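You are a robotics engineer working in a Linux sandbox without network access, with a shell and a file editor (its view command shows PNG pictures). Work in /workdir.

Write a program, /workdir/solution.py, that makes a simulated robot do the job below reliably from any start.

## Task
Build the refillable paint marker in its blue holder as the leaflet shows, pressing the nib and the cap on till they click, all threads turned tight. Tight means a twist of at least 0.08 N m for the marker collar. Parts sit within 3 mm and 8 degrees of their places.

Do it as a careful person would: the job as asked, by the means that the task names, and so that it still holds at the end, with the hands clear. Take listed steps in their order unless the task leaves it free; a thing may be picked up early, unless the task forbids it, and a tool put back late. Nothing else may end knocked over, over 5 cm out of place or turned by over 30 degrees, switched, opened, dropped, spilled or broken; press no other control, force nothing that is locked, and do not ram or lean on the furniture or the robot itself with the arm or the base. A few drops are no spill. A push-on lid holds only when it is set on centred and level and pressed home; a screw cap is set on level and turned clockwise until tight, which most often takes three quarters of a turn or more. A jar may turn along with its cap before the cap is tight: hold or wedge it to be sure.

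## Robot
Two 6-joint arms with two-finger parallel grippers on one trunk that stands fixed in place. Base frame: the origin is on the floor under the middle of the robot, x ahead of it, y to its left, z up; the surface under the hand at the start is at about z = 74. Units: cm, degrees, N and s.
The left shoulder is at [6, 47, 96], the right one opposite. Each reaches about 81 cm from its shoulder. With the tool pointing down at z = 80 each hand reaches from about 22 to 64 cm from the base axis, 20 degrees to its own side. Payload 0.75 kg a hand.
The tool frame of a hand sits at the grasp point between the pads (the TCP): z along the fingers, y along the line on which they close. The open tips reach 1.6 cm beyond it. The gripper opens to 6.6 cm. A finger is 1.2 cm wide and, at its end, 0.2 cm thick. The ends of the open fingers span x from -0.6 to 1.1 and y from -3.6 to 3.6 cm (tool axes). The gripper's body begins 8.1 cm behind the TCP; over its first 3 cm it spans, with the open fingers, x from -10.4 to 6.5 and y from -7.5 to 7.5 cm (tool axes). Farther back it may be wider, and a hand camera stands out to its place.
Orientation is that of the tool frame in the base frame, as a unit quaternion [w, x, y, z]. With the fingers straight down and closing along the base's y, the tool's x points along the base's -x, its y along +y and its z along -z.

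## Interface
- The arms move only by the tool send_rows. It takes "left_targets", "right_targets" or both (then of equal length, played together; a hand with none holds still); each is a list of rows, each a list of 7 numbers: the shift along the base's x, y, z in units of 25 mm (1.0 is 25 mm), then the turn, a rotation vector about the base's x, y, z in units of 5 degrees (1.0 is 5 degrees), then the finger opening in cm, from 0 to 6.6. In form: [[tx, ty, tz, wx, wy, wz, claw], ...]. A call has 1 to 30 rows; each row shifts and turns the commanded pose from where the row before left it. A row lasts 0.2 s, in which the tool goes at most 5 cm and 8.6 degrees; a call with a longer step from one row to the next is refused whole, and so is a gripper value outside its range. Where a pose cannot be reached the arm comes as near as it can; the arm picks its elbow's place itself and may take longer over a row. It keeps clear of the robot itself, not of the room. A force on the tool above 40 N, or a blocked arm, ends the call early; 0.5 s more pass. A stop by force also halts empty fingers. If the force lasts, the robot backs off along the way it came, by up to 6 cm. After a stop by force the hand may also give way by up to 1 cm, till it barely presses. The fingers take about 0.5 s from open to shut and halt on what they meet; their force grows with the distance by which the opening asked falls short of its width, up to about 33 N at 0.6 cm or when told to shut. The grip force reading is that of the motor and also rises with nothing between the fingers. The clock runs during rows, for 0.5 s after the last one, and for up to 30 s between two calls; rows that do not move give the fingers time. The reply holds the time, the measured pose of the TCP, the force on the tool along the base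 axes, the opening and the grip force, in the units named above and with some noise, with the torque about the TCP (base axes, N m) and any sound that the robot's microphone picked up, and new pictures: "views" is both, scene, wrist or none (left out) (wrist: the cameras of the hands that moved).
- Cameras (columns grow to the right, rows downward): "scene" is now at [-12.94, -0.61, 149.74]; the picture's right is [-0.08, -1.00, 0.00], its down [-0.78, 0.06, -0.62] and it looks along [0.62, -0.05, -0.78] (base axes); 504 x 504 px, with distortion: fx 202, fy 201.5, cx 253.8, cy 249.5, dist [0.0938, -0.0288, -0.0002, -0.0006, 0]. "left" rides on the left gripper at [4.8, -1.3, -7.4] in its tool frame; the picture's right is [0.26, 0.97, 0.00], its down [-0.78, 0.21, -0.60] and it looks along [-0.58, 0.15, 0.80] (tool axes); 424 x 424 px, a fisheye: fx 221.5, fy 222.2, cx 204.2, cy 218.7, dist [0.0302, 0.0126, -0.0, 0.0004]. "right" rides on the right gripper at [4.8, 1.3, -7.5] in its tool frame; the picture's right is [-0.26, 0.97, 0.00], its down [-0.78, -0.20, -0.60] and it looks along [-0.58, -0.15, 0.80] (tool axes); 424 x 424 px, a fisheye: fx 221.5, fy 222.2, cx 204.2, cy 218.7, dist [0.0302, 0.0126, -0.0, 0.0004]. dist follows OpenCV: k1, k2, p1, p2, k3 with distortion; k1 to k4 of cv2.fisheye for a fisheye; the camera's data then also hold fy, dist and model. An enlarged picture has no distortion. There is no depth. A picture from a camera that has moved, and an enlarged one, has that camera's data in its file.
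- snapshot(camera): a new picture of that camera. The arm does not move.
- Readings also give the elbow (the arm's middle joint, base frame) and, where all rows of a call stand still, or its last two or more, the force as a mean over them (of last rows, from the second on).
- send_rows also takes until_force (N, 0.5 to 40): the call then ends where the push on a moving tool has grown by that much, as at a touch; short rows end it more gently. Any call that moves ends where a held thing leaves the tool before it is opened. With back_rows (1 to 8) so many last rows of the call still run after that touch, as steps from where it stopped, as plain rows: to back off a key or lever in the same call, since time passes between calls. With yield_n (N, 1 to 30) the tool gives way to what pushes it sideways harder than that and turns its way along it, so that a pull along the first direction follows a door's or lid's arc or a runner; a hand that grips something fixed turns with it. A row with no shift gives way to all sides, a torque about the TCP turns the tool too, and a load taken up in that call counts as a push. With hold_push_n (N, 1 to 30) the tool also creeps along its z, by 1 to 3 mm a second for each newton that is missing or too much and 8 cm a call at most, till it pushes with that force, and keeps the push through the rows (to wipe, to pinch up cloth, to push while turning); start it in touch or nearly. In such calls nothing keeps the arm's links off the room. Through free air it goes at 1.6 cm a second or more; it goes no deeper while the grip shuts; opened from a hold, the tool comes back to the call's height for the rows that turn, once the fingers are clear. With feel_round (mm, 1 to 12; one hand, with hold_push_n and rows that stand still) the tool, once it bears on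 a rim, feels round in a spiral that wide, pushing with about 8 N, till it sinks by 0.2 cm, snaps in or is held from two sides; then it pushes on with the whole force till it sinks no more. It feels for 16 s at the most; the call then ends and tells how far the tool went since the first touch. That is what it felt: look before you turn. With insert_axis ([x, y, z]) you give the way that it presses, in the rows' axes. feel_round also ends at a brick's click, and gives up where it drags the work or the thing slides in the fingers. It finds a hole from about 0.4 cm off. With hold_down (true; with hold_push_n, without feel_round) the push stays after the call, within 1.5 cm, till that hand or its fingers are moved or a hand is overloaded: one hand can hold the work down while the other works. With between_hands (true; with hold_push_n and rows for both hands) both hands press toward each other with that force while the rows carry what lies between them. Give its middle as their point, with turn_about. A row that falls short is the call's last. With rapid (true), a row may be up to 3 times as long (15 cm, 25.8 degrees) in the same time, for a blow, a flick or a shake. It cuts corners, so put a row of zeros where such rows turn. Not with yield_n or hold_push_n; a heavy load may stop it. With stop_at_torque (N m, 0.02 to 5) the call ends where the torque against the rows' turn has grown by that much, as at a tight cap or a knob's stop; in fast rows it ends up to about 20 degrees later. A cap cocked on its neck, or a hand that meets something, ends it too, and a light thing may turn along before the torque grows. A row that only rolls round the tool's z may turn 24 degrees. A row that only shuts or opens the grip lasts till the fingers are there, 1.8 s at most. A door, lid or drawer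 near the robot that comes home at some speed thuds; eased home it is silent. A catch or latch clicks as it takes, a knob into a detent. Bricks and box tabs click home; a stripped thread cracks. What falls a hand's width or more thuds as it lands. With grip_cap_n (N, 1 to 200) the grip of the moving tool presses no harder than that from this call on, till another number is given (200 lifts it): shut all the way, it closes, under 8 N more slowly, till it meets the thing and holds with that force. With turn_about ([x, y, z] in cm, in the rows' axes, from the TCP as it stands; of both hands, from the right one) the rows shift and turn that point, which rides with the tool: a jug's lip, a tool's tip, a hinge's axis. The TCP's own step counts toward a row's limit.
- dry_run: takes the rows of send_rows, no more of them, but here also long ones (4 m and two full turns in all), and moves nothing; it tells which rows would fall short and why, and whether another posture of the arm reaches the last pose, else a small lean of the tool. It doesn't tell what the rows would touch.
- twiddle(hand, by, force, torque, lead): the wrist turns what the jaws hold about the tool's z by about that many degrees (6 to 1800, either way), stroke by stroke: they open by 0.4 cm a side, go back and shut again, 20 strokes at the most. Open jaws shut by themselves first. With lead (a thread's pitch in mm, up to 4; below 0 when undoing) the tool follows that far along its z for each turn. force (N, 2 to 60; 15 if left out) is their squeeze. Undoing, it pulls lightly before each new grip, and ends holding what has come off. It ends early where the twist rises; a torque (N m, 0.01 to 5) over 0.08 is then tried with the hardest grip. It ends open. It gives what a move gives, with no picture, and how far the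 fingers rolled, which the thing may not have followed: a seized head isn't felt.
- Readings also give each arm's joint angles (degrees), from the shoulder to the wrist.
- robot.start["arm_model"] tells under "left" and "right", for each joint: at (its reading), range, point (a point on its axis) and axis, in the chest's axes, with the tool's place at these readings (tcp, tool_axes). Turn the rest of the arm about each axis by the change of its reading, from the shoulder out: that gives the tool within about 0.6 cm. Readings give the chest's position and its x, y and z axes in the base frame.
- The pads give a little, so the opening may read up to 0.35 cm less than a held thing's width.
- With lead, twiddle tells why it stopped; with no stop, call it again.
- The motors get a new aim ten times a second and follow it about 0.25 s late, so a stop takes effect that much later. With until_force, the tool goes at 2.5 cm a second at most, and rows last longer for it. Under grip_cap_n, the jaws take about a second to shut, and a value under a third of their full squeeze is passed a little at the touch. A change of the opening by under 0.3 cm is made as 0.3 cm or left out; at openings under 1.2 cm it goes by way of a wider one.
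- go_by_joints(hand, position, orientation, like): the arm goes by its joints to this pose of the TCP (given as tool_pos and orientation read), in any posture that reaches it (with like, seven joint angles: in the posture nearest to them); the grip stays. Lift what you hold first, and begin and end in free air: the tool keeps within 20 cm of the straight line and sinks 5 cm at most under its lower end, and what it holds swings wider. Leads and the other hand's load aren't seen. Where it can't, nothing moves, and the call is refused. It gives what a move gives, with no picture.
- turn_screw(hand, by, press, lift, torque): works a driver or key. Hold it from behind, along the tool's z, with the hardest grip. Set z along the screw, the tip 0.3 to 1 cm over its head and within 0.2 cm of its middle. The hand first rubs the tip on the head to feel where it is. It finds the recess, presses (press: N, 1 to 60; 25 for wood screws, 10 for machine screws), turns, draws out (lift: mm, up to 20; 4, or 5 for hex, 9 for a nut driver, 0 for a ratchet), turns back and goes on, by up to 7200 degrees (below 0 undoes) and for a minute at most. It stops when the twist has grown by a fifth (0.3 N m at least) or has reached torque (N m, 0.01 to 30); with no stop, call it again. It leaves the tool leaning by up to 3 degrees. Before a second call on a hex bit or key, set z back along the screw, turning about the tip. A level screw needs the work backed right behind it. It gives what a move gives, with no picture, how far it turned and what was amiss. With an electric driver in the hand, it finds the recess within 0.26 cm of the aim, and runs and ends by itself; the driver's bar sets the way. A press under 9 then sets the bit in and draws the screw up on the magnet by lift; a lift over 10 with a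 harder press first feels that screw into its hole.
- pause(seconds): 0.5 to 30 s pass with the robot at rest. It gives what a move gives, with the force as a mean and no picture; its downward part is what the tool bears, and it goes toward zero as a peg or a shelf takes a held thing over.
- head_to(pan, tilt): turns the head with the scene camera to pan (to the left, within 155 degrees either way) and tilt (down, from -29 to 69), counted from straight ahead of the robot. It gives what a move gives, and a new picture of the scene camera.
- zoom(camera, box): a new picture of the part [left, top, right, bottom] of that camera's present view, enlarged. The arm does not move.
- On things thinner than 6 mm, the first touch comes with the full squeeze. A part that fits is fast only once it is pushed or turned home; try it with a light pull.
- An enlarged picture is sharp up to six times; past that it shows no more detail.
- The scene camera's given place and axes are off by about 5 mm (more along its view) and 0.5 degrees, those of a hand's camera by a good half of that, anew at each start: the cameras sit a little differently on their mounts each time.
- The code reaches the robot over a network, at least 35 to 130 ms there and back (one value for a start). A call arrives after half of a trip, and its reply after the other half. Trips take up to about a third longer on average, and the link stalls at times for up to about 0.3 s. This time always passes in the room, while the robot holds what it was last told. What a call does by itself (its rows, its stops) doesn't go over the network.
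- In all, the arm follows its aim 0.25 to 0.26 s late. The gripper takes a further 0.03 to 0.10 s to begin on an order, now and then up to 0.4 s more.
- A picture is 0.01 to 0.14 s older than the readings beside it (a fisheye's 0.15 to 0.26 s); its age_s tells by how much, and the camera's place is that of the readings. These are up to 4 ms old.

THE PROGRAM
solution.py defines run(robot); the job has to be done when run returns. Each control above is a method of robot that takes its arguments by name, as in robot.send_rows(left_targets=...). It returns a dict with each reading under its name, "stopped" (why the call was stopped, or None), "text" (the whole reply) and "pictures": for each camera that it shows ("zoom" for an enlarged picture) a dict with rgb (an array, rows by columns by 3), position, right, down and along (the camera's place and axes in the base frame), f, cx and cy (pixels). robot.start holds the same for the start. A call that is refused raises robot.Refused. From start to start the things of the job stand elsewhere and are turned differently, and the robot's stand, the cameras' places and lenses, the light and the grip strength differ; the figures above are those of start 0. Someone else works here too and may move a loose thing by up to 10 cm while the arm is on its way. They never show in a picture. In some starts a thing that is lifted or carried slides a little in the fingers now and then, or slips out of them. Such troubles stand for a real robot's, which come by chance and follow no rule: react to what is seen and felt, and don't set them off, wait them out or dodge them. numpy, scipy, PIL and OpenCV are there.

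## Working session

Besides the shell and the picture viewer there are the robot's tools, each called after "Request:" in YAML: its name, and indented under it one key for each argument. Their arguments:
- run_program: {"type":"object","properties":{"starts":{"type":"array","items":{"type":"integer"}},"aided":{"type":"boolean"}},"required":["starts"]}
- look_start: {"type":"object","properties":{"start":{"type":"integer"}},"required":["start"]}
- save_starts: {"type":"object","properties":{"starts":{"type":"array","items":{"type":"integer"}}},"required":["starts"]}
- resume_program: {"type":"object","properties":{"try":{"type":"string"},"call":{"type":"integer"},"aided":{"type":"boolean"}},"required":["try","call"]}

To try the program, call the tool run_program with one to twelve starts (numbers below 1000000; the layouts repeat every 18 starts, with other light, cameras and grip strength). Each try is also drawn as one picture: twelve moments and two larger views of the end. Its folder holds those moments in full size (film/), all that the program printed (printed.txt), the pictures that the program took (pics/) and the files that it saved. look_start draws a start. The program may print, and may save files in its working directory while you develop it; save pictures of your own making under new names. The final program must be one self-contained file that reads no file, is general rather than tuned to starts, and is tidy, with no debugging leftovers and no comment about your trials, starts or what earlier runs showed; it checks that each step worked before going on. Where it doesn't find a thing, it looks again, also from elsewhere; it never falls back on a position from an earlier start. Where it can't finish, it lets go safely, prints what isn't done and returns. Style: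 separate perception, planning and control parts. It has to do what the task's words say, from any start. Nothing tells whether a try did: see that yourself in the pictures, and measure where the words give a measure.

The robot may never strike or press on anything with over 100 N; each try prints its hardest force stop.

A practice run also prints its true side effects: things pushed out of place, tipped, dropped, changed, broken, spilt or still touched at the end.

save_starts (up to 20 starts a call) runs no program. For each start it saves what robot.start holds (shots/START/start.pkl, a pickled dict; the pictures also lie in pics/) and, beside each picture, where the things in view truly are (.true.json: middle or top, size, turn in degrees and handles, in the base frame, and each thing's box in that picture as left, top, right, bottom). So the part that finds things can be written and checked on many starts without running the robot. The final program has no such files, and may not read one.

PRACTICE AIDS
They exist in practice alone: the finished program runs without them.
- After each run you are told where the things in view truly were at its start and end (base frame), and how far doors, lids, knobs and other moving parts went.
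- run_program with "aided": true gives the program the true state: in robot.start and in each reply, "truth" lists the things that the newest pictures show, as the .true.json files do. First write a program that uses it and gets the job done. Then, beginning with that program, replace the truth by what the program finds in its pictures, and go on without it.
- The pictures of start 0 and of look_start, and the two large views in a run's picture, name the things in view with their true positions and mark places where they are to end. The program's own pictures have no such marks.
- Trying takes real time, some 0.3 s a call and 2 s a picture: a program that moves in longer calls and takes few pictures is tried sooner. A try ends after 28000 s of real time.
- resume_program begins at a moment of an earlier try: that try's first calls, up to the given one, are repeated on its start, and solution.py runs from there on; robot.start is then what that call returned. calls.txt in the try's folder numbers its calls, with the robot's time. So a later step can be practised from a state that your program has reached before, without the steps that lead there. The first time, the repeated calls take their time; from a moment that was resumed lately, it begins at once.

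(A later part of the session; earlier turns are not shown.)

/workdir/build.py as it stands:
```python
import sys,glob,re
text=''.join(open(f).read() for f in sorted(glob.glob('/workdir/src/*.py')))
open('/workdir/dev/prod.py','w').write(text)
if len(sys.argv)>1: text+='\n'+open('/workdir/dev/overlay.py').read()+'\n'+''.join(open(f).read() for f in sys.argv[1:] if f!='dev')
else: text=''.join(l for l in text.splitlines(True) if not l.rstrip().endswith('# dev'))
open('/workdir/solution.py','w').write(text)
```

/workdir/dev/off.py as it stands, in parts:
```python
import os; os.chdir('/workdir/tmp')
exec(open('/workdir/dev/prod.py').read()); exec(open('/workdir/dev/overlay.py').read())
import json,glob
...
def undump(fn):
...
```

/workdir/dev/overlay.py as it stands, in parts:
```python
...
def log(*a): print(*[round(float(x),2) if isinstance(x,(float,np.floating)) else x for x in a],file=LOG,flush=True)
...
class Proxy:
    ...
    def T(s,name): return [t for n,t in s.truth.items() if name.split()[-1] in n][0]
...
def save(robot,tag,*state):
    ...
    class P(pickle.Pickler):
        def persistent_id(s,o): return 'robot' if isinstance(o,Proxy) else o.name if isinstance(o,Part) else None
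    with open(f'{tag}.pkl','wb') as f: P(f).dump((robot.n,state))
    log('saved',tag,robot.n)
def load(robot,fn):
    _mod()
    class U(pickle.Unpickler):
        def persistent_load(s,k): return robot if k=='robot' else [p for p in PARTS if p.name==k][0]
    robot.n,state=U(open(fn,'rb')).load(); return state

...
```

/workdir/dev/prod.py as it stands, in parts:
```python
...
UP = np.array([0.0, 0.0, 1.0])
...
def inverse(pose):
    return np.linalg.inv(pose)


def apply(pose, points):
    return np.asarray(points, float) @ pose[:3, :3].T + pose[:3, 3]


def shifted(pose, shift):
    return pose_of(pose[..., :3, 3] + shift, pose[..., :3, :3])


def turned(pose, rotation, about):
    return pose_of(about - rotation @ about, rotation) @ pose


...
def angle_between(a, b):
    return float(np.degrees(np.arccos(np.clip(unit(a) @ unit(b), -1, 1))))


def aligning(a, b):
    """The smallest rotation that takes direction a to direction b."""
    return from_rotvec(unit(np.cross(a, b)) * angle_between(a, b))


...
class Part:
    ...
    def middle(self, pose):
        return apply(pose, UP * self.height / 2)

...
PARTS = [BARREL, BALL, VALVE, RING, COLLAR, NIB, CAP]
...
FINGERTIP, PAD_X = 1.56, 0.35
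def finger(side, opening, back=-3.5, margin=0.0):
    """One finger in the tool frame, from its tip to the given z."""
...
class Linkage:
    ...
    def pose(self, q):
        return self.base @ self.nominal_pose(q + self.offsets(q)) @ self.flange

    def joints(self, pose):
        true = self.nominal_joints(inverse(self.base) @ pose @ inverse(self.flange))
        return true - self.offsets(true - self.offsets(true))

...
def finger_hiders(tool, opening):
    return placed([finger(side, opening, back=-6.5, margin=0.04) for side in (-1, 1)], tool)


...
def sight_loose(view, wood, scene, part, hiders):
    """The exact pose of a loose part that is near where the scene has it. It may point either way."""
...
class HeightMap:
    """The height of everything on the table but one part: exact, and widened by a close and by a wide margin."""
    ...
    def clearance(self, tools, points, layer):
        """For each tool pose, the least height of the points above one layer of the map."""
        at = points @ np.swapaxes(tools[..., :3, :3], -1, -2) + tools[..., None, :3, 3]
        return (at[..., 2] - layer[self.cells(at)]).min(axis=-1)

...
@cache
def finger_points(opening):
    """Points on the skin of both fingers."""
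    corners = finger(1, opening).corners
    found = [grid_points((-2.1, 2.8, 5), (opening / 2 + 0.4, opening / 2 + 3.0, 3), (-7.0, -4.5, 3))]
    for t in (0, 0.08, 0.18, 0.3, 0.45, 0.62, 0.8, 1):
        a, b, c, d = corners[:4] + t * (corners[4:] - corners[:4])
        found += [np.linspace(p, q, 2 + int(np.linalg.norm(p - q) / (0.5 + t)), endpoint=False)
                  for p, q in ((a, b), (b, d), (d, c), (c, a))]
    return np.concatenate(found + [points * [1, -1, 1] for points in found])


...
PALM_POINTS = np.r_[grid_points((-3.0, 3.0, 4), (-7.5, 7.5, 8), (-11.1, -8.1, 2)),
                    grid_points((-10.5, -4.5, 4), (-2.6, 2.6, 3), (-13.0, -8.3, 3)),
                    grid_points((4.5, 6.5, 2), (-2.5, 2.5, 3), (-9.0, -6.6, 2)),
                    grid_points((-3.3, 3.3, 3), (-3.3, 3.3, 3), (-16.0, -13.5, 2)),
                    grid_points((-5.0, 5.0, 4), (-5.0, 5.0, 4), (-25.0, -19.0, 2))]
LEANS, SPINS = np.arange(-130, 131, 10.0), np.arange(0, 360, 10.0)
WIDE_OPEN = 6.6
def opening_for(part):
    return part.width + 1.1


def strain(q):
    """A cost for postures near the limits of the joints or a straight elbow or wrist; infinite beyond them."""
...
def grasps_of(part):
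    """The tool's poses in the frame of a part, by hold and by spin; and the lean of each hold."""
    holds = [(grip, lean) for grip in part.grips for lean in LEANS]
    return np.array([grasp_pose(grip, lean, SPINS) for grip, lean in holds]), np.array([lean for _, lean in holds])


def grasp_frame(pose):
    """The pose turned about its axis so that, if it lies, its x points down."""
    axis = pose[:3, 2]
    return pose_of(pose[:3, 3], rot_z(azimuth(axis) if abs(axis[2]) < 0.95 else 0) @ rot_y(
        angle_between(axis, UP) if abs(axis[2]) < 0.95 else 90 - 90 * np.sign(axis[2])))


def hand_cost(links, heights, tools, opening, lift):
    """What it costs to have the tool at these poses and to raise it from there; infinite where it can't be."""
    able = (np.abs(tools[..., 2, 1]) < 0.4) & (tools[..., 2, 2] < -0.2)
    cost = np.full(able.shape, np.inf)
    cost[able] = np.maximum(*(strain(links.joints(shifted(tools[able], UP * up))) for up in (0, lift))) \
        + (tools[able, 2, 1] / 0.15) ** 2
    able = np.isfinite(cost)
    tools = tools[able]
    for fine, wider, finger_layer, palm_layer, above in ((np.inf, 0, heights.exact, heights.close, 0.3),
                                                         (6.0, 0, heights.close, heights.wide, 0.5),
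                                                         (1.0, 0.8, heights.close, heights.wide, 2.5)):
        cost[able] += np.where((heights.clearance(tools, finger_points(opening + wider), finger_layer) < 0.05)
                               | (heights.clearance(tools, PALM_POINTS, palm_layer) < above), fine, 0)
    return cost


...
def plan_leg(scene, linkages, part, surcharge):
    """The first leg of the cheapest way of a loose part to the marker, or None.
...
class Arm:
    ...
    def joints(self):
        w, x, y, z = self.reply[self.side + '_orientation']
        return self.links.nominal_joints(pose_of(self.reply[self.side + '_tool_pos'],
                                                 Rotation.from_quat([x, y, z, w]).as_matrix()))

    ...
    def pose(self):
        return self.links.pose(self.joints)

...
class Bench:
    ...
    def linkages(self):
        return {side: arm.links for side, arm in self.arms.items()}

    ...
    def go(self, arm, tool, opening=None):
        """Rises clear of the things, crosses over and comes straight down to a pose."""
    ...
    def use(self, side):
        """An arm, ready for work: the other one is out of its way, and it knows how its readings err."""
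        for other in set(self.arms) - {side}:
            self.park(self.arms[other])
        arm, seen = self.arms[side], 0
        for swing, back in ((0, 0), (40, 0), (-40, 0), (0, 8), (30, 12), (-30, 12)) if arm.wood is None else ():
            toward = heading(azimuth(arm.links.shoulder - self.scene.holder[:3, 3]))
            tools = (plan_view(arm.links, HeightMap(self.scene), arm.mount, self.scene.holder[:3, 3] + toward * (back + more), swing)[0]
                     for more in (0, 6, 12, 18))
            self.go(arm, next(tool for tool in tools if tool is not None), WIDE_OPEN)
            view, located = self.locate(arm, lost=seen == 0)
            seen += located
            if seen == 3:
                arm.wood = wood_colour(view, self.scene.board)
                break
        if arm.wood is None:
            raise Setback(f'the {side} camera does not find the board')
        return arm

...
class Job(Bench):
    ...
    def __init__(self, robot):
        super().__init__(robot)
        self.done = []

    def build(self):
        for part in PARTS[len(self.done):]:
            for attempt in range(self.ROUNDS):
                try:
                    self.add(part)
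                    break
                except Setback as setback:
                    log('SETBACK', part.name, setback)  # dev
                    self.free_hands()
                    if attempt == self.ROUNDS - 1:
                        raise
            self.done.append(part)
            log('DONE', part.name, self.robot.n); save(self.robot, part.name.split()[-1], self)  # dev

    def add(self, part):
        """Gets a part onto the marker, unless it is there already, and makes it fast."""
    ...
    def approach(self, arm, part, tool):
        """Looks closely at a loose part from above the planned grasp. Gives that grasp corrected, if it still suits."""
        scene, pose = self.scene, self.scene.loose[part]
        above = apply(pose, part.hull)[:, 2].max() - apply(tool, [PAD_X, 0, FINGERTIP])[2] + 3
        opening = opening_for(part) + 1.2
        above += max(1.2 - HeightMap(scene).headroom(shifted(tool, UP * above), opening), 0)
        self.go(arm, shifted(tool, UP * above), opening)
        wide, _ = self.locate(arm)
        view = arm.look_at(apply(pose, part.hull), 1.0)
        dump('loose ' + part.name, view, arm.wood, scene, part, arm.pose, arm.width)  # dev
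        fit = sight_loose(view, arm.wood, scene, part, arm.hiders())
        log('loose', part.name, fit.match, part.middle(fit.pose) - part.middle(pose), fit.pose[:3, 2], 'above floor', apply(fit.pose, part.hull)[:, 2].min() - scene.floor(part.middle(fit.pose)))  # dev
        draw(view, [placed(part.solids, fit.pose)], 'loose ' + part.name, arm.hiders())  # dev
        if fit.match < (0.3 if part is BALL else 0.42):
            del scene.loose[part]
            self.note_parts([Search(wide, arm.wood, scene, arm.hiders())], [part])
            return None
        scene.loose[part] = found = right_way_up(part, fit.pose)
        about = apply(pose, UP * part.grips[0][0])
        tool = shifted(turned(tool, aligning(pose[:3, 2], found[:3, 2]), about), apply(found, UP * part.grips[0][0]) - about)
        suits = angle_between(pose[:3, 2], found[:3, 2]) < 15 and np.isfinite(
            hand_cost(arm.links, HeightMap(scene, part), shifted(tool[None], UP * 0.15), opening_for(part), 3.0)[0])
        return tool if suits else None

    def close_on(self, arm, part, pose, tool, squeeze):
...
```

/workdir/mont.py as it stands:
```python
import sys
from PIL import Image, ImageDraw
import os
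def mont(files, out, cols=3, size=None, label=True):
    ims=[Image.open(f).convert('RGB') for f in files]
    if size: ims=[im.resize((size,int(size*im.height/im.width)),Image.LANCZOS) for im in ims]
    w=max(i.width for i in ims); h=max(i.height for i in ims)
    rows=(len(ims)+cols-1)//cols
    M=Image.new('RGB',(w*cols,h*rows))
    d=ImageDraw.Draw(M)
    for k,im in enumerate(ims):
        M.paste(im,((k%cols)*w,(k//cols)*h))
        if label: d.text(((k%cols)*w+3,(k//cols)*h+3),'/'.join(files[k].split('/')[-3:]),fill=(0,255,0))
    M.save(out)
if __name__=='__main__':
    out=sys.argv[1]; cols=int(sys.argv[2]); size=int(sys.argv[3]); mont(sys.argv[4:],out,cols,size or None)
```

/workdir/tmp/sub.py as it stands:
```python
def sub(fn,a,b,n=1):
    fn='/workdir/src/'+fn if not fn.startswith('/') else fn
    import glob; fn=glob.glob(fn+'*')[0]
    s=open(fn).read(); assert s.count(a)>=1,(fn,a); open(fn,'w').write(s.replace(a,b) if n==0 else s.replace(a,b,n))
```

```bash
cd /workdir; for s in 1 11 8; do echo == $s; grep -E "^LEG|TRY|FEEL|seen|^held|^marker|enter|bore|SETB|  #" runs/027_start$s/log.txt | sed -E 's/  +/ /g' | cut -c1-330; done
```

```text
== 1
LEG barrel left 2.34 lean 30.21 None
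LEG barrel left 1.1 lean 40.11 None
marker 0.73 [-0.03 0.02 0.07 0.02 -0.23 0.04] [0.01 0.01 0.02 0.14 0.11 0.35]
held barrel 0.64 2.6 [-0.16 0.04 -0.15 -1. 0.8 -1.08] [0.02 0.03 0.02 0.23 0.2 0.64]
TRY 0 0 0 [ 0.24 -0.14 4.88 -0.29 0.23] -> [ 0.05 -0.03 3.37 -0.43 0.88] IN
marker 0.74 [-0.04 0.01 0.03 -0. -0.22 0.05] [0.01 0.01 0.02 0.14 0.1 0.32]
held barrel 0.65 2.57 [ 0.11 -0.04 -0.07 -0.46 1.29 -1.21] [0.02 0.03 0.03 0.28 0.23 0.84]
TRY 0 0 0 [ 0.1 -0.08 4.35 -0.07 0.26] -> [-0.05 0.04 3.42 0.08 0.51] IN
marker 0.75 [-0.03 0.01 0.07 0.02 -0.14 0.03] [0.01 0.01 0.02 0.14 0.11 0.33]
held barrel 0.7 2.55 [-0.02 0.01 0. -0.3 -0.29 -0.18] [0.02 0.03 0.02 0.27 0.22 0.76]
TRY 0 0 0 [ 0.11 -0.05 4.4 0.05 0.21] -> [-0.06 0.09 3.35 0.21 0.69] IN
marker 0.75 [-0.04 0.02 0.06 0.05 -0.21 0.18] [0.01 0.01 0.02 0.14 0.11 0.33]
held barrel 0.65 2.55 [-0.03 0.02 0.03 -0.18 -0.4 0.04] [0.02 0.03 0.02 0.27 0.22 0.79]
TRY 0.25 0 0 [ 0.42 -0.13 4.47 -0.01 0.64] -> [ 0.36 -0.14 3.85 -0.08 0.17] RIM
 # 66 send_rows stopped in row 3 (left hand): it sank and bears again, or is held from two sides; the commanded pose is now the measured one | {'the left tool went since the first touch': [-0.14, 0.22, -2.19], 'stopped in row 3 (left hand)': 'it sank and bears again, or is held from two sides; the commanded pose is now the measu
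FEEL [ 0.04 -0.2 1.66 -0.73 2.41] 9.3 stopped in row 3 (left hand): it sank and bears again, or is held from two sides; the commanded pose is now the measured one [-1.7, 1.4, -0.1]
marker 0.81 [-0.02 -0.01 0.06 0.19 -0.09 0.07] [0.01 0.01 0.01 0.1 0.09 0.31]
held barrel 0.66 2.55 [ 0.04 0. -0.11 -0.09 0.33 -0.02] [0.02 0.03 0.01 0.43 0.27 1.23]
 seen [ 0.02 -0.1 1.71 -0.65 2.15]
marker 0.73 [-0.05 0.02 0.07 0.08 -0.16 0.11] [0.01 0.01 0.02 0.13 0.1 0.34]
held barrel 0.66 2.55 [ 0.05 0.02 -0.02 -1.26 1.1 -1.04] [0.02 0.03 0.02 0.25 0.19 0.52]
TRY 0 0.25 0 [ 0.23 0.13 4.56 -0.38 0.51] -> [ 0.11 0.18 3.85 -0.46 0.11] RIM
 # 84 send_rows stopped in row 3 (left hand): it sank and bears again, or is held from two sides; the commanded pose is now the measured one | {'the left tool went since the first touch': [-0.3, 0.18, -1.71], 'stopped in row 3 (left hand)': 'it sank and bears again, or is held from two sides; the commanded pose is now the measur
FEEL [-0.16 0.31 2.12 -0.81 0.46] 6.0 stopped in row 3 (left hand): it sank and bears again, or is held from two sides; the commanded pose is now the measured one [2.6, -0.6, -1.4]
marker 0.8 [-0.07 -0.02 0.06 0.09 -0.05 0.12] [0.01 0.01 0.01 0.12 0.09 0.27]
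held barrel 0.63 2.55 [-0.33 0.05 0.24 1.59 -3.87 2.34] [0.02 0.03 0.01 0.45 0.26 1.03]
 seen [-0.03 -0.08 2.17 -3.55 4.27]
marker 0.74 [-0.17 0.05 0.09 -0.02 -0.14 -0.42] [0.01 0.01 0.02 0.14 0.11 0.33]
held barrel 0.7 2.55 [-0.09 0.04 0.13 -2.58 -0.95 -2.73] [0.02 0.03 0.02 0.25 0.17 0.36]
TRY -0.2 -0.15 0 [-0.11 -0.24 4.34 -0.21 0.18] -> [-0.17 -0.21 3.81 0.3 0.47] RIM
 # 98 send_rows stopped in row 3 (left hand): it sank and bears again, or is held from two sides; the commanded pose is now the measured one | {'the left tool went since the first touch': [0.38, -0.13, -2.17], 'stopped in row 3 (left hand)': 'it sank and bears again, or is held from two sides; the commanded pose is now the measu
FEEL [ 0.13 -0.22 1.61 -0.4 1.38] 12.1 stopped in row 3 (left hand): it sank and bears again, or is held from two sides; the commanded pose is now the measured one [1.6, -0.2, 2.9]
marker 0.77 [-0.16 0.06 0.06 0.11 -0.13 -0.28] [0.01 0.01 0.01 0.11 0.1 0.33]
held barrel 0.62 2.55 [ 0.19 -0.13 -0.25 2.36 2.23 1.25] [0.01 0.03 0.01 0.45 0.28 1.09]
 seen [-0.05 0.06 1.7 -2.83 3.8 ]
marker 0.69 [-0.18 0.06 0.06 0.08 -0.11 -0.42] [0.01 0.01 0.02 0.14 0.11 0.33]
held barrel 0.69 2.55 [-0.04 0.04 0.06 -2.13 -0.29 -1.82] [0.02 0.03 0.02 0.25 0.17 0.53]
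TRY 0.1 0 6 [ 0.21 -0.08 4.48 6.22 0.44] -> [0.05 0.02 3.76 6.22 0.33] RIM
 # 117 send_rows stopped in row 3 (left hand): it sank and bears again, or is held from two sides; the commanded pose is now the measured one | {'the left tool went since the first touch': [0.08, -0.17, -0.89], 'stopped in row 3 (left hand)': 'it sank and bears again, or is held from two sides; the commanded pose is now the meas
FEEL [ 0.11 -0.23 2.85 5.59 0.23] 6.9 stopped in row 3 (left hand): it sank and bears again, or is held from two sides; the commanded pose is now the measured one [-0.2, -1.4, -0.5]
marker 0.71 [-0.19 0.04 0.09 0.07 -0.09 -0.38] [0.01 0.01 0.02 0.12 0.1 0.36]
held barrel 0.62 2.55 [ 0.13 -0.05 -0.17 1.13 1.26 0.62] [0.02 0.04 0.02 0.54 0.29 0.68]
 seen [ 0. -0.04 2.9 4.39 1.11]
marker 0.8 [-0.08 0.04 0.08 0.04 -0.08 -0.37] [0.01 0. 0.02 0.09 0.11 0.27]
held barrel 0.63 2.55 [ 0.03 0.03 0.03 -0.28 0.61 -0.1 ] [0.03 0.01 0.02 0.19 0.24 0.52]
 enter [ 0.11 -0.18 4.5 ] -> [-0.08 0.03 3.3 ] IN [-0.2, 1.7, 1.6]
held barrel 0.6 2.55 [-0.1 -0.01 0.06 -0.04 -1.82 -0.2 ] [0.02 0.01 0.01 0.18 0.26 2.42]
 down seen [ 0.06 -0.11 1.93]
marker 0.94 [-0.08 0.05 0.07 -0.01 0.11 0.42] [0.06 0.02 0.04 0.11 0.22 0.68]
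bore 0.03
bore 0.04
bore 0.07
SETBACK the ball is not in the barrel
== 11
LEG barrel right 15.1 lean 90.0 (array([42.07, -2.33, 75.74]), array([ 0.5 , -0.87, 0. ]))
held barrel 0.7 2.59 [ 0.01 -0.01 0.02 -0.16 -0.27 0.05] [0.01 0.02 0.03 0.44 0.55 0.19]
LEG barrel right 2.71 lean 50.0 None
marker 0.86 [-0.03 -0.06 0.12 -0.12 -0.06 -0.1 ] [0. 0.01 0.02 0.13 0.1 0.23]
held barrel 0.78 2.62 [-0.04 -0.1 0.09 0.18 -0.66 -0.61] [0.02 0.04 0.02 0.34 0.17 0.34]
TRY 0 0 0 [ 0.05 0.08 4.26 -0.16 0.42] -> [-0.02 -0.08 3.57 -0.11 0.67] IN
marker 0.87 [-0.03 -0.07 0.14 -0.15 -0.05 -0.2 ] [0. 0.01 0.02 0.13 0.1 0.24]
held barrel 0.8 2.62 [-0.09 0.03 0.1 -0.26 -1.07 0.12] [0.02 0.04 0.02 0.31 0.16 0.33]
TRY 0 0 0 [ 0.14 0.11 4.33 -0.12 0.74] -> [-0.05 -0.14 3.22 0.13 0.87] IN
marker 0.9 [-0.04 -0.04 0.12 -0.05 -0.06 -0.18] [0.01 0.01 0.02 0.12 0.09 0.23]
held barrel 0.79 2.62 [-0.17 0.04 0.16 -0.32 -2.04 0.1 ] [0.01 0.04 0.02 0.33 0.16 0.32]
TRY 0 0 0 [-0.01 0.22 4.44 -1.09 0.37] -> [-0.12 0.11 3.79 -1.05 0.98] RIM
marker 0.86 [-0.04 -0.03 0.14 -0.04 -0.06 -0.1 ] [0.01 0.01 0.02 0.13 0.1 0.23]
held barrel 0.79 2.62 [ 0.01 0.01 -0.01 -0.11 0.13 -0.06] [0.01 0.04 0.02 0.31 0.15 0.31]
TRY 0.25 0 0 [ 0.31 0.05 4.24 -0.07 0.47] -> [0.24 0.03 3.82 0.09 0.39] RIM
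 # 87 send_rows None | {'the right tool went since the first touch': [0.34, -0.89, -0.08]}
FEEL [ 0.58 -0.75 3.75 0.3 0.52] 9.6 None [2.9, 5.0, 7.0]
marker 0.85 [ 0. -0.03 0.13 -0.2 -0.09 -0.33] [0.01 0.01 0.01 0.13 0.09 0.24]
held barrel 0.73 2.57 [ 0.05 0.08 -0.17 -5.87 1.71 -4.42] [0.01 0.04 0.02 0.25 0.16 0.38]
 seen [ 0.5 -0.91 3.83 7.61 1.4 ]
marker 0.83 [-0.04 -0.02 0.16 -0.14 -0.07 -0.1 ] [0.01 0.01 0.02 0.12 0.09 0.26]
held barrel 0.71 2.57 [-0. -0.01 0.01 -0.11 0.03 -0.19] [0.02 0.04 0.02 0.29 0.18 0.44]
TRY 0 0.25 0 [0.1 0.34 4.33 0.25 1.15] -> [0.03 0.24 3.79 0.31 0.92] RIM
 # 103 send_rows None | {'the right tool went since the first touch': [-0.06, -0.26, -0.09]}
FEEL [ 0.03 0.07 3.7 -0.3 1.31] 16.8 None [2.2, -0.2, 7.0]
marker 0.79 [-0.03 -0.04 0.12 -0.14 -0.04 0.03] [0.01 0.01 0.02 0.11 0.09 0.32]
held barrel 0.76 2.54 [-0.2 -0.04 0.16 -1.44 -2.25 -1.79] [0.02 0.04 0.02 0.36 0.19 0.43]
 seen [0.1 0.31 3.75 2.02 3.17]
marker 0.88 [-0.06 -0.02 0.15 -0.08 -0.06 -0.1 ] [0.01 0.01 0.02 0.12 0.09 0.25]
held barrel 0.8 2.54 [ -1.06 -0.11 0.91 1.74 -12.42 0.46] [0.02 0.04 0.02 0.27 0.17 0.33]
TRY -0.2 -0.15 0 [-0.14 -0.01 4.4 0.31 0.44] -> [-0.19 -0.09 3.82 0.47 0.32] RIM
 # 117 send_rows stopped in row 3 (right hand): it sank and bears again, or is held from two sides; the commanded pose is now the measured one | {'the right tool went since the first touch': [0.2, 0.15, -2.22], 'stopped in row 3 (right hand)': 'it sank and bears again, or is held from two sides; the commanded pose is now the mea
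FEEL [0.03 0.31 1.59 0.47 1.56] 3.6 stopped in row 3 (right hand): it sank and bears again, or is held from two sides; the commanded pose is now the measured one [-1.6, -2.0, 1.1]
marker 0.89 [-0.1 -0.01 0.12 -0.04 -0.1 -0. ] [0. 0.01 0.01 0.1 0.09 0.23]
held barrel 0.75 2.54 [ 0.13 0.02 -0.15 -0.56 0.7 -0.78] [0.01 0.02 0.02 0.21 0.14 1.07]
 seen [-0.02 0.13 1.65 1.45 0.87]
marker 0.85 [-0.1 0. 0.14 0.08 -0.16 0.06] [0.01 0.01 0.02 0.11 0.1 0.27]
held barrel 0.74 2.54 [ 0.08 0.02 -0.03 -0.03 1.53 0.46] [0.01 0.02 0.02 0.21 0.17 0.51]
TRY 0.1 0 6 [0.12 0.03 4.08 5.73 0.26] -> [ 0.02 -0.07 3.73 5.81 0.56] RIM
 # 133 send_rows stopped in row 3 (right hand): it sank and bears again, or is held from two sides; the commanded pose is now the measured one | {'the right tool went since the first touch': [0.05, -0.1, -0.61], 'stopped in row 3 (right hand)': 'it sank and bears again, or is held from two sides; the commanded pose is now the me
FEEL [ 0.05 -0.14 3.11 4.28 0.46] 13.7 stopped in row 3 (right hand): it sank and bears again, or is held from two sides; the commanded pose is now the measured one [2.1, 4.1, -0.8]
marker 0.82 [-0.06 -0.02 0.11 -0.02 -0.15 -0.07] [0.01 0.01 0.02 0.13 0.09 0.26]
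held barrel 0.71 2.54 [-0.15 0.02 -0.04 0.1 -1.27 0.42] [0.01 0.03 0.02 0.41 0.17 0.62]
 seen [ 0.04 -0.04 3.22 3.86 0.99]
marker 0.85 [-0.07 -0. 0.11 0.09 -0.16 0.02] [0.01 0.01 0.02 0.12 0.1 0.24]
held barrel 0.76 2.54 [-0.24 0. 0.2 0.2 -2.37 0.43] [0.02 0.03 0.02 0.24 0.15 0.48]
 enter [0.09 0.18 4.51] -> [0.05 0.02 3.68] RIM [-6.8, -7.7, 5.8]
marker 0.87 [-0.06 -0.02 0.12 0.09 -0.13 0.03] [0.01 0.01 0.02 0.12 0.1 0.26]
held barrel 0.75 2.54 [ 0.01 0. -0.02 -0.22 0.03 -0.25] [0.01 0.02 0.02 0.21 0.14 0.45]
 enter [0.13 0.16 4.41] -> [-0.05 -0.06 3.27] IN [-1.6, -2.7, 1.6]
held barrel 0.66 2.54 [-0.1 -0. 0.09 -1.81 -1.44 -3.04] [0.01 0.01 0.01 0.18 0.14 1.94]
 down seen [-0.02 0.13 1.71]
marker 0.91 [-0.08 -0.01 0.1 0.15 -0.19 -0.07] [0.02 0.02 0.02 0.13 0.1 0.36]
bore 0.05
bore 0.05
bore 0.08
SETBACK the ball is not in the barrel
== 8
LEG barrel left 1.36 lean 10.13 None
marker 0.74 [ 0.03 0.06 0.03 0.04 -0.36 -0.11] [0.01 0.01 0.02 0.12 0.14 0.23]
held barrel 0.71 2.58 [ 0.06 -0.05 -0.17 0.63 -0.05 -0.36] [0.02 0.01 0.03 0.08 0.14 0.22]
TRY 0 0 0 [ 0.11 -0.14 4.27 -0.22 0.46] -> [-0.08 0.05 3.4 -0.15 0.58] IN
marker 0.69 [-0.02 0.07 0.07 0.09 -0.26 -0.1 ] [0.01 0.01 0.02 0.12 0.15 0.24]
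held barrel 0.67 2.58 [-0.05 0.02 0.02 -0.27 -0.58 -0.22] [0.01 0.01 0.03 0.07 0.1 0.27]
TRY 0 0 0 [ 0.17 -0.1 4.38 -0.12 0.51] -> [ 0.03 0.04 3.45 -0.06 0.39] IN
marker 0.76 [ 0. 0.05 0.05 -0.05 -0.28 -0.17] [0.01 0.01 0.02 0.12 0.14 0.22]
held barrel 0.69 2.58 [-0.01 0.01 -0.01 -0.06 -0.05 -0.11] [0.02 0.01 0.03 0.07 0.11 0.25]
TRY 0 0 0 [ 0.14 -0.15 4.49 0.29 0.66] -> [-0.02 -0.01 3.47 0.21 0.22] IN
marker 0.77 [-0. 0.09 0.03 0.01 -0.31 -0.15] [0.01 0.01 0.02 0.11 0.14 0.22]
held barrel 0.69 2.58 [-0.02 0.01 0.01 -0.11 -0.16 -0.14] [0.02 0.01 0.03 0.07 0.11 0.26]
TRY 0.25 0 0 [ 0.43 -0.15 4.45 0.4 0.57] -> [ 0.24 -0.09 3.86 0.29 0.37] RIM
 # 65 send_rows None | {'the left tool went since the first touch': [0.26, -0.27, -0.3]}
FEEL [ 0.39 -0.28 3.58 -1.04 1.05] 16.8 None [3.3, -6.2, 7.1]
marker 0.74 [ 0.02 0.09 0.05 -0.17 -0.39 -0.3 ] [0.01 0.01 0.02 0.12 0.14 0.25]
held barrel 0.68 2.55 [ 0.45 -0.01 -0.19 -1.15 4.25 -6.17] [0.01 0.01 0.03 0.09 0.11 0.26]
 seen [-0. -0.01 3.7 5.38 5.12]
marker 0.8 [ 0.02 0.08 0.1 -0.1 -0.36 -0.08] [0.01 0.01 0.02 0.13 0.18 0.23]
held barrel 0.72 2.55 [-0.33 -0.04 0.09 0.45 -2.99 0.41] [0.02 0.01 0.03 0.08 0.1 0.25]
TRY 0 0.25 0 [0.18 0.14 4.52 0.17 0.21] -> [0.03 0.29 3.78 0.1 0.74] RIM
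 # 80 send_rows stopped in row 3 (left hand): it sank and bears again, or is held from two sides; the commanded pose is now the measured one | {'the left tool went since the first touch': [0.13, -0.28, -2.16], 'stopped in row 3 (left hand)': 'it sank and bears again, or is held from two sides; the commanded pose is now the measu
FEEL [ 0.14 -0.08 1.66 -0.28 0.54] 7.1 stopped in row 3 (left hand): it sank and bears again, or is held from two sides; the commanded pose is now the measured one [-0.3, -0.8, 5.0]
marker 0.87 [ 0.04 0.11 0.09 -0.07 -0.4 -0.11] [0.01 0. 0.02 0.11 0.12 0.22]
held barrel 0.63 2.55 [ 0.11 0.04 -0.07 -0.4 1.01 -0.2 ] [0.01 0.01 0.03 0.1 0.12 0.71]
 seen [0.07 0.03 1.71 0.01 1.26]
marker 0.83 [ 0.05 0.07 0.06 -0.04 -0.5 -0.17] [0.01 0.01 0.02 0.11 0.13 0.22]
held barrel 0.69 2.55 [ 0.05 -0.01 0.02 0.07 0.45 -0.14] [0.01 0.01 0.03 0.08 0.1 0.24]
TRY -0.2 -0.15 0 [-0.07 -0.26 4.4 0.22 0.76] -> [-0.11 -0.22 3.88 0.24 0.52] RIM
 # 94 send_rows stopped in row 3 (left hand): it sank and bears again, or is held from two sides; the commanded pose is now the measured one | {'the left tool went since the first touch': [0.07, 0.28, -2.2], 'stopped in row 3 (left hand)': 'it sank and bears again, or is held from two sides; the commanded pose is now the measure
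FEEL [-0.08 0.07 1.71 0.57 0.64] 8.4 stopped in row 3 (left hand): it sank and bears again, or is held from two sides; the commanded pose is now the measured one [1.0, -0.8, 3.1]
marker 0.84 [-0.04 0.12 0.1 -0.02 -0.39 0.04] [0.01 0.01 0.02 0.11 0.12 0.21]
held barrel 0.61 2.55 [-0.02 0.02 -0.03 -0.16 -0.14 0.18] [0.01 0.01 0.03 0.1 0.12 0.98]
 seen [-0.06 0.08 1.74 0.42 0.85]
marker 0.8 [ 0.03 0.05 0.06 -0.05 -0.38 -0.15] [0.01 0.01 0.02 0.12 0.13 0.23]
held barrel 0.69 2.55 [ 0.05 -0.01 0.04 0.08 0.52 -0.27] [0.02 0.01 0.03 0.08 0.12 0.24]
TRY 0.1 0 6 [ 0.24 -0.11 4.48 5.69 0.3 ] -> [ 0.07 -0.07 3.8 5.39 0.45] RIM
 # 107 send_rows stopped in row 3 (left hand): it sank and bears again, or is held from two sides; the commanded pose is now the measured one | {'the left tool went since the first touch': [0.09, -0.04, -0.58], 'stopped in row 3 (left hand)': 'it sank and bears again, or is held from two sides; the commanded pose is now the meas
FEEL [ 0.09 -0.06 3.25 4.45 1.01] 6.8 stopped in row 3 (left hand): it sank and bears again, or is held from two sides; the commanded pose is now the measured one [-0.5, -1.0, 0.9]
marker 0.8 [ 0.03 0.07 0.07 0.03 -0.38 0.13] [0.01 0.01 0.02 0.11 0.13 0.23]
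held barrel 0.69 2.55 [ 0.09 0.02 -0.08 -0.25 0.68 -0.03] [0.02 0.01 0.03 0.09 0.14 0.32]
 seen [0.02 0.02 3.31 4.55 1.69]
marker 0.81 [ 0.04 0.06 0.07 -0.09 -0.49 0.05] [0.01 0.01 0.02 0.12 0.13 0.22]
held barrel 0.73 2.55 [ 0.04 -0. -0.01 0.14 0.69 0.03] [0.02 0.01 0.03 0.11 0.17 0.24]
 enter [ 0.11 -0.07 4.18] -> [-0.1 0.09 3.49] IN [-0.5, 0.8, 1.2]
held barrel 0.63 2.55 [ 0.12 -0.01 0.05 -0.01 0.76 -0.24] [0.01 0.01 0.02 0.11 0.12 1.18]
 down seen [-0.19 0.13 1.67]
marker 0.86 [-0.03 0.05 0.04 -0.08 -0.43 0.08] [0.02 0.02 0.02 0.13 0.14 0.29]
bore 0.07
bore 0.07
bore 0.05
SETBACK the ball is not in the barrel
```

```bash
cd /workdir
sed -n '/DONE valve/,$p' runs/026_start6/log.txt | grep -v "found" | cut -c1-200 | head -30; python3 mont.py tmp/m.png 2 636 $(ls runs/026_start6/d02[01]*)
```

```text
DONE valve 149
saved valve 149
holder 0.82 [ 0.08 -0.    0.   -0.    0.    0.53]
LEG foam ring left 16.31 lean 22.02 (array([38.16,  2.49, 75.21]), array([0., 0., 1.]))
loc left 0.8 [-0.71 -0.39  0.34 -2.35 -1.66  0.85] [0.06 0.05 0.04 0.17 0.19 0.15]
loc left 0.71 [-0.08 -0.17 -0.22  0.45  0.18 -0.17] [0.07 0.05 0.04 0.11 0.25 0.17]
loc left 0.79 [ 0.04  0.08  0.21 -0.25 -0.01  0.04] [0.04 0.07 0.05 0.2  0.12 0.14]
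loc left 0.38 [-0.01 -0.12  0.04  0.02 -0.37  0.09] [0.03 0.07 0.15 0.3  0.37 0.14]
  ways [(1.13, 0.88)]
  gap -0.1 [0.   0.   0.03 0.96 0.55 9.47]
loose foam ring 0.88 [-0.12 -0.06  0.03] [0.1  0.04 0.99] above floor -0.05
SETBACK foam ring the foam ring is out of reach
holder 0.82 [ 0.08 -0.    0.   -0.    0.    0.59]
SETBACK foam ring the foam ring is out of reach
holder 0.82 [ 0.08 -0.    0.   -0.    0.    0.57]
SETBACK foam ring the foam ring is out of reach
holder 0.81 [ 0.08 -0.    0.   -0.    0.    0.54]
SETBACK foam ring the foam ring is out of reach
holder 0.82 [ 0.08 -0.    0.   -0.    0.    0.56]
SETBACK foam ring the foam ring is out of reach
holder 0.81 [ 0.08 -0.    0.   -0.    0.    0.56]
SETBACK foam ring the foam ring is out of reach
END ['barrel', 'ball', 'valve'] 180 455
```

View /workdir/tmp/m.png

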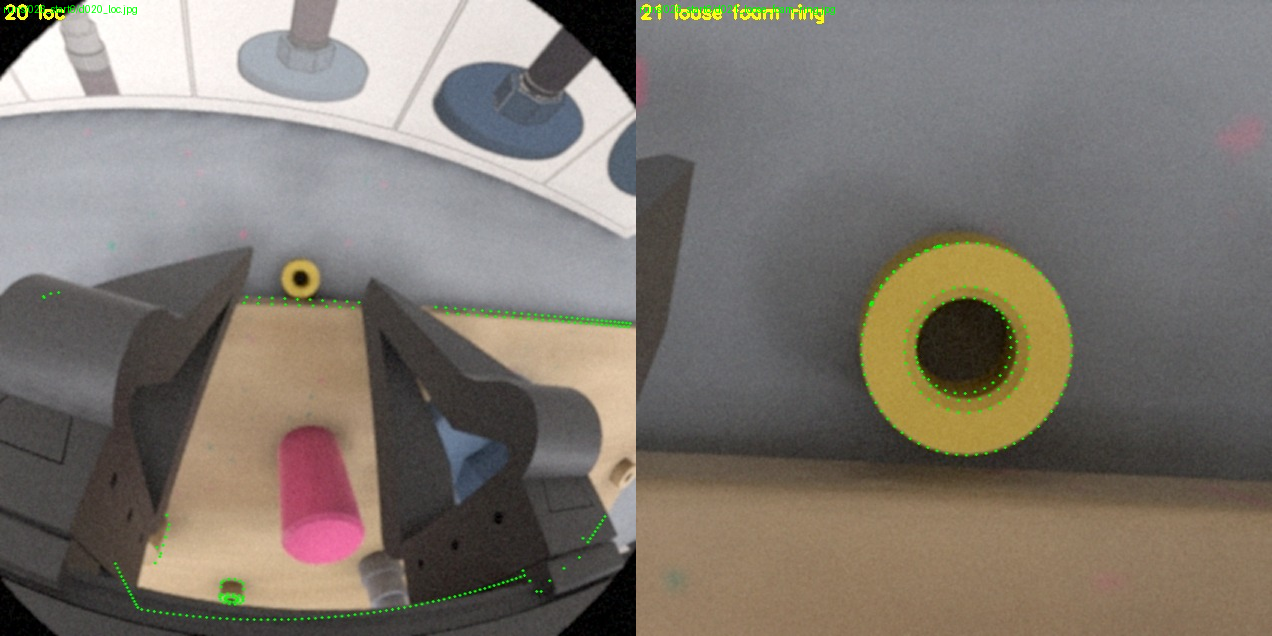

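```bash
cd /workdir && export OMP_NUM_THREADS=1; cat > tmp/r6.py <<'EOF'
exec(open('/workdir/dev/off.py').read())
view,wood,scene,part,tool,width=undump('/workdir/runs/026_start6/v021_loose_foam_ring.pkl')
fit=sight_loose(view,wood,scene,part,finger_hiders(tool,width)); scene.loose[part]=fit.pose
print(apply(inverse(scene.board),fit.pose[:3,3]),{p.name:part.middle(q) for p,q in scene.loose.items()})
class R: pass
r=R(); job,=load(r,'/workdir/runs/026_start6/valve.pkl')
H=HeightMap(scene,part)
for side,links in job.linkages.items():
  G,leans=grasps_of(part); T=grasp_frame(fit.pose)@G
  q=links.joints(T); st=np.maximum(strain(q),strain(links.joints(shifted(T,UP*5))))
  for i,j in zip(*np.nonzero(np.isfinite(st)&(T[...,2,2]<-.2))):
    f=H.clearance(T[i,j],finger_points(opening_for(part)),H.exact); p=H.clearance(T[i,j],PALM_POINTS,H.close)
    if f>-.8 and p>-1: print(side,'grip',i//len(LEANS),'lean',leans[i],'spin',SPINS[j],'elbow %.0f strain %.1f finger %.2f palm %.2f'%(q[i,j,2],st[i,j],f,p))
EOF
python3 tmp/r6.py
```

```text
[ 9.04 10.37 -1.17] {'cap': array([45.05,  1.98, 75.65]), 'foam ring': array([53.2 ,  2.89, 74.5 ]), 'collar': array([34.78, -3.52, 75.67]), 'nib': array([ 37.17, -14.75,  75.66])}Traceback (most recent call last):
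  File "/workdir/tmp/r6.py", line 6, in <module>
    r=R(); job,=load(r,'/workdir/runs/026_start6/valve.pkl')
                ~~~~^^^^^^^^^^^^^^^^^^^^^^^^^^^^^^^^^^^^^^^^
  File "<string>", line 45, in load
ModuleNotFoundError: No module named '<run_path>'
```

```bash
cd /workdir && export OMP_NUM_THREADS=1; cat >> dev/off.py <<'EOF'
def load_job(fn):
    class U(pickle.Unpickler):
        def persistent_load(s,k): return None if k=='robot' else [p for p in PARTS if p.name==k][0]
        def find_class(s,m,n): return globals().get(n,Job) if 'run_path' in m else super().find_class(m,n)
    return U(open(fn,'rb')).load()[1][0]
EOF
sed -i "/^class R/d; s|^r=R(); job,=.*|job=load_job('/workdir/runs/026_start6/valve.pkl')|" tmp/r6.py; python3 tmp/r6.py
```

```text
[ 9.04 10.37 -1.17] {'cap': array([45.05,  1.98, 75.65]), 'foam ring': array([53.2 ,  2.89, 74.5 ]), 'collar': array([34.78, -3.52, 75.67]), 'nib': array([ 37.17, -14.75,  75.66])}
left grip 0 lean -30.0 spin 160.0 elbow 62 strain 1.2 finger -0.77 palm 0.28
left grip 0 lean -30.0 spin 170.0 elbow 57 strain 1.0 finger -0.45 palm -0.30
left grip 0 lean -30.0 spin 180.0 elbow 50 strain 0.9 finger -0.04 palm -0.29
left grip 0 lean -20.0 spin 150.0 elbow 49 strain 1.7 finger -0.69 palm 1.49
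left grip 0 lean -20.0 spin 160.0 elbow 47 strain 1.6 finger -0.68 palm 1.18
left grip 0 lean -20.0 spin 170.0 elbow 42 strain 1.7 finger -0.28 palm 1.17
left grip 0 lean 20.0 spin 330.0 elbow 46 strain 0.3 finger -0.69 palm 1.73
left grip 0 lean 20.0 spin 340.0 elbow 43 strain 0.6 finger -0.68 palm -0.86
left grip 1 lean -30.0 spin 180.0 elbow 51 strain 0.9 finger -0.51 palm -0.35
left grip 1 lean -20.0 spin 170.0 elbow 44 strain 1.6 finger -0.69 palm 1.17
left grip 1 lean 20.0 spin 320.0 elbow 45 strain 0.4 finger -0.49 palm 1.94
left grip 1 lean 20.0 spin 330.0 elbow 44 strain 0.5 finger -0.47 palm 1.93
left grip 1 lean 20.0 spin 340.0 elbow 41 strain 0.7 finger -0.08 palm -0.66
left grip 2 lean -30.0 spin 160.0 elbow 61 strain 1.2 finger -0.21 palm 0.04
left grip 2 lean -30.0 spin 170.0 elbow 56 strain 1.0 finger 0.21 palm -0.06
left grip 2 lean -30.0 spin 180.0 elbow 49 strain 1.0 finger 0.21 palm -0.05
left grip 2 lean -20.0 spin 150.0 elbow 48 strain 1.8 finger -0.47 palm 1.69
left grip 2 lean -20.0 spin 160.0 elbow 45 strain 1.7 finger -0.08 palm 1.38
left grip 2 lean -20.0 spin 170.0 elbow 41 strain 1.9 finger 0.38 palm 0.69
left grip 2 lean 20.0 spin 350.0 elbow 40 strain 0.9 finger -0.69 palm -0.87
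```

```bash
cd /workdir && python3 - <<'EOF'
exec(open('/workdir/tmp/sub.py').read())
sub('30','''def finger_points(opening):
    """Points on the skin of both fingers."""
    corners = finger(1, opening).corners
''','''def finger_points(opening, slimmer=0.0):
    """Points on the skin of both fingers, whose edges may be drawn in a little."""
    corners = finger(1, opening).corners
    corners[:, 0] -= slimmer * np.sign(corners[:, 0] - PAD_X)
''')
sub('30','''    for fine, wider, finger_layer, palm_layer, above in ((np.inf, 0, heights.exact, heights.close, 0.3),
                                                         (6.0, 0, heights.close, heights.wide, 0.5),
                                                         (1.0, 0.8, heights.close, heights.wide, 2.5)):
        cost[able] += np.where((heights.clearance(tools, finger_points(opening + wider), finger_layer) < 0.05)
''','''    for fine, fingers, finger_layer, palm_layer, above in (
            (np.inf, finger_points(opening, 0.25), heights.exact, heights.exact, 0.1),
            (12.0, finger_points(opening), heights.exact, heights.close, 0.3),
            (6.0, finger_points(opening), heights.close, heights.wide, 0.5),
            (1.0, finger_points(opening + 0.8), heights.close, heights.wide, 2.5)):
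        cost[able] += np.where((heights.clearance(tools, fingers, finger_layer) < 0.05)
''')
# suits: no worse than planned by a whole tier
sub('50','''        tool = shifted(turned(tool, aligning(pose[:3, 2], found[:3, 2]), about), apply(found, UP * part.grips[0][0]) - about)
        suits = angle_between(pose[:3, 2], found[:3, 2]) < 15 and np.isfinite(
            hand_cost(arm.links, HeightMap(scene, part), shifted(tool[None], UP * 0.15), opening_for(part), 3.0)[0])
        return tool if suits else None
''','''        better = shifted(turned(tool, aligning(pose[:3, 2], found[:3, 2]), about), apply(found, UP * part.grips[0][0]) - about)
        before, after = hand_cost(arm.links, HeightMap(scene, part), np.array([tool, shifted(better, UP * 0.15)]),
                                  opening_for(part), 3.0)
        return better if angle_between(pose[:3, 2], found[:3, 2]) < 15 and after < min(before + 10, 40) else None
''')
sub('50','''            self.go(arm, next(tool for tool in tools if tool is not None), WIDE_OPEN)
''','''            self.go(arm, next((tool for tool in tools if tool is not None), arm.pose), WIDE_OPEN)
''')
sub('50','''    def build(self):
        for part in PARTS[len(self.done):]:
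            for attempt in range(self.ROUNDS):
                try:
                    self.add(part)
                    break
                except Setback as setback:
''','''    def build(self):
        for part in PARTS[len(self.done):]:
            for attempt in range(self.ROUNDS):
                try:
                    self.add(part)
                    break
                except self.troubles as setback:
''')
sub('50','''        self.done = []
''','''        self.done = []
        self.troubles = (Setback, robot.Refused, ValueError)
''')
sub('50','''                except Setback as setback:
                    log('SETBACK freeing', setback)  # dev
''','''                except self.troubles:
                    log('SETBACK freeing', __import__('traceback').format_exc())  # dev
''')
sub('50','''                except self.troubles as setback:
                    log('SETBACK', part.name, setback)  # dev
''','''                except self.troubles:
                    log('SETBACK', part.name, __import__('traceback').format_exc()[-600:] if not isinstance(sys.exception(), Setback) else sys.exception())  # dev
''')
sub('50','''    except Setback as setback:
        print(f"Not done: {', '.join(part.name for part in PARTS if part not in job.done)} ({setback}).")''','''    except job.troubles as trouble:
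        print(f"Not done: {', '.join(part.name for part in PARTS if part not in job.done)} ({trouble}).")''')
sub('/workdir/dev/overlay.py',"return 'robot' if isinstance(o,Proxy) else o.name if isinstance(o,Part) else None\n    with open(f'{tag}.pkl'","return 'robot' if isinstance(o,Proxy) else 'refused' if o is robot.Refused else o.name if isinstance(o,Part) else None\n    with open(f'{tag}.pkl'")
sub('/workdir/dev/overlay.py',"return robot if k=='robot' else [p","return robot if k=='robot' else robot.Refused if k=='refused' else [p")
sub('/workdir/dev/off.py',"return None if k=='robot' else","return None if k in('robot','refused') else")
EOF
python3 --version; python3 build.py dev; export OMP_NUM_THREADS=1; cat > tmp/r6b.py <<'EOF'
exec(open('/workdir/dev/off.py').read())
view,wood,scene,part,tool,width=undump('/workdir/runs/026_start6/v021_loose_foam_ring.pkl')
fit=sight_loose(view,wood,scene,part,finger_hiders(tool,width))
job=load_job('/workdir/runs/026_start6/valve.pkl')
for dx in (-.3,-.2,-.1,0,.1,.2,.4):
    scene.loose[part]=shifted(fit.pose,[dx,0,0]); leg=plan_leg(scene,job.linkages,part,{'left':0,'right':0})
    print(dx,None if leg is None else (leg.side,round(leg.cost,1),leg.tool[:3,2],leg.tool[:3,0],(inverse(leg.tool)@scene.loose[part])[:3,3],leg.goal is None))
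EOF
python3 tmp/r6b.py
```

```text
Python 3.13.15
-0.3 ('left', np.float64(26.5), array([ 0.34, -0.06, -0.94]), array([ 0.93, -0.16,  0.34]), array([-0.16,  0.  ,  1.92]), False)
-0.2 ('left', np.float64(26.5), array([ 0.34, -0.06, -0.94]), array([ 0.93, -0.16,  0.34]), array([-0.16,  0.  ,  1.92]), False)
-0.1 ('left', np.float64(14.5), array([ 0.34, -0.06, -0.94]), array([ 0.93, -0.16,  0.34]), array([-0.16, -0.  ,  1.92]), False)
0 ('left', np.float64(14.6), array([ 0.34, -0.06, -0.94]), array([ 0.93, -0.16,  0.34]), array([-0.16,  0.  ,  1.92]), False)
0.1 ('left', np.float64(8.7), array([ 0.34, -0.06, -0.94]), array([ 0.93, -0.16,  0.34]), array([-0.16,  0.  ,  1.92]), False)
0.2 ('left', np.float64(14.2), array([ 0.34, -0.06, -0.94]), array([ 0.93, -0.16,  0.34]), array([0.16, 0.  , 1.83]), False)
0.4 ('left', np.float64(8.6), array([ 0.32, -0.12, -0.94]), array([ 0.88, -0.32,  0.34]), array([-0.16,  0.  ,  1.92]), False)
```

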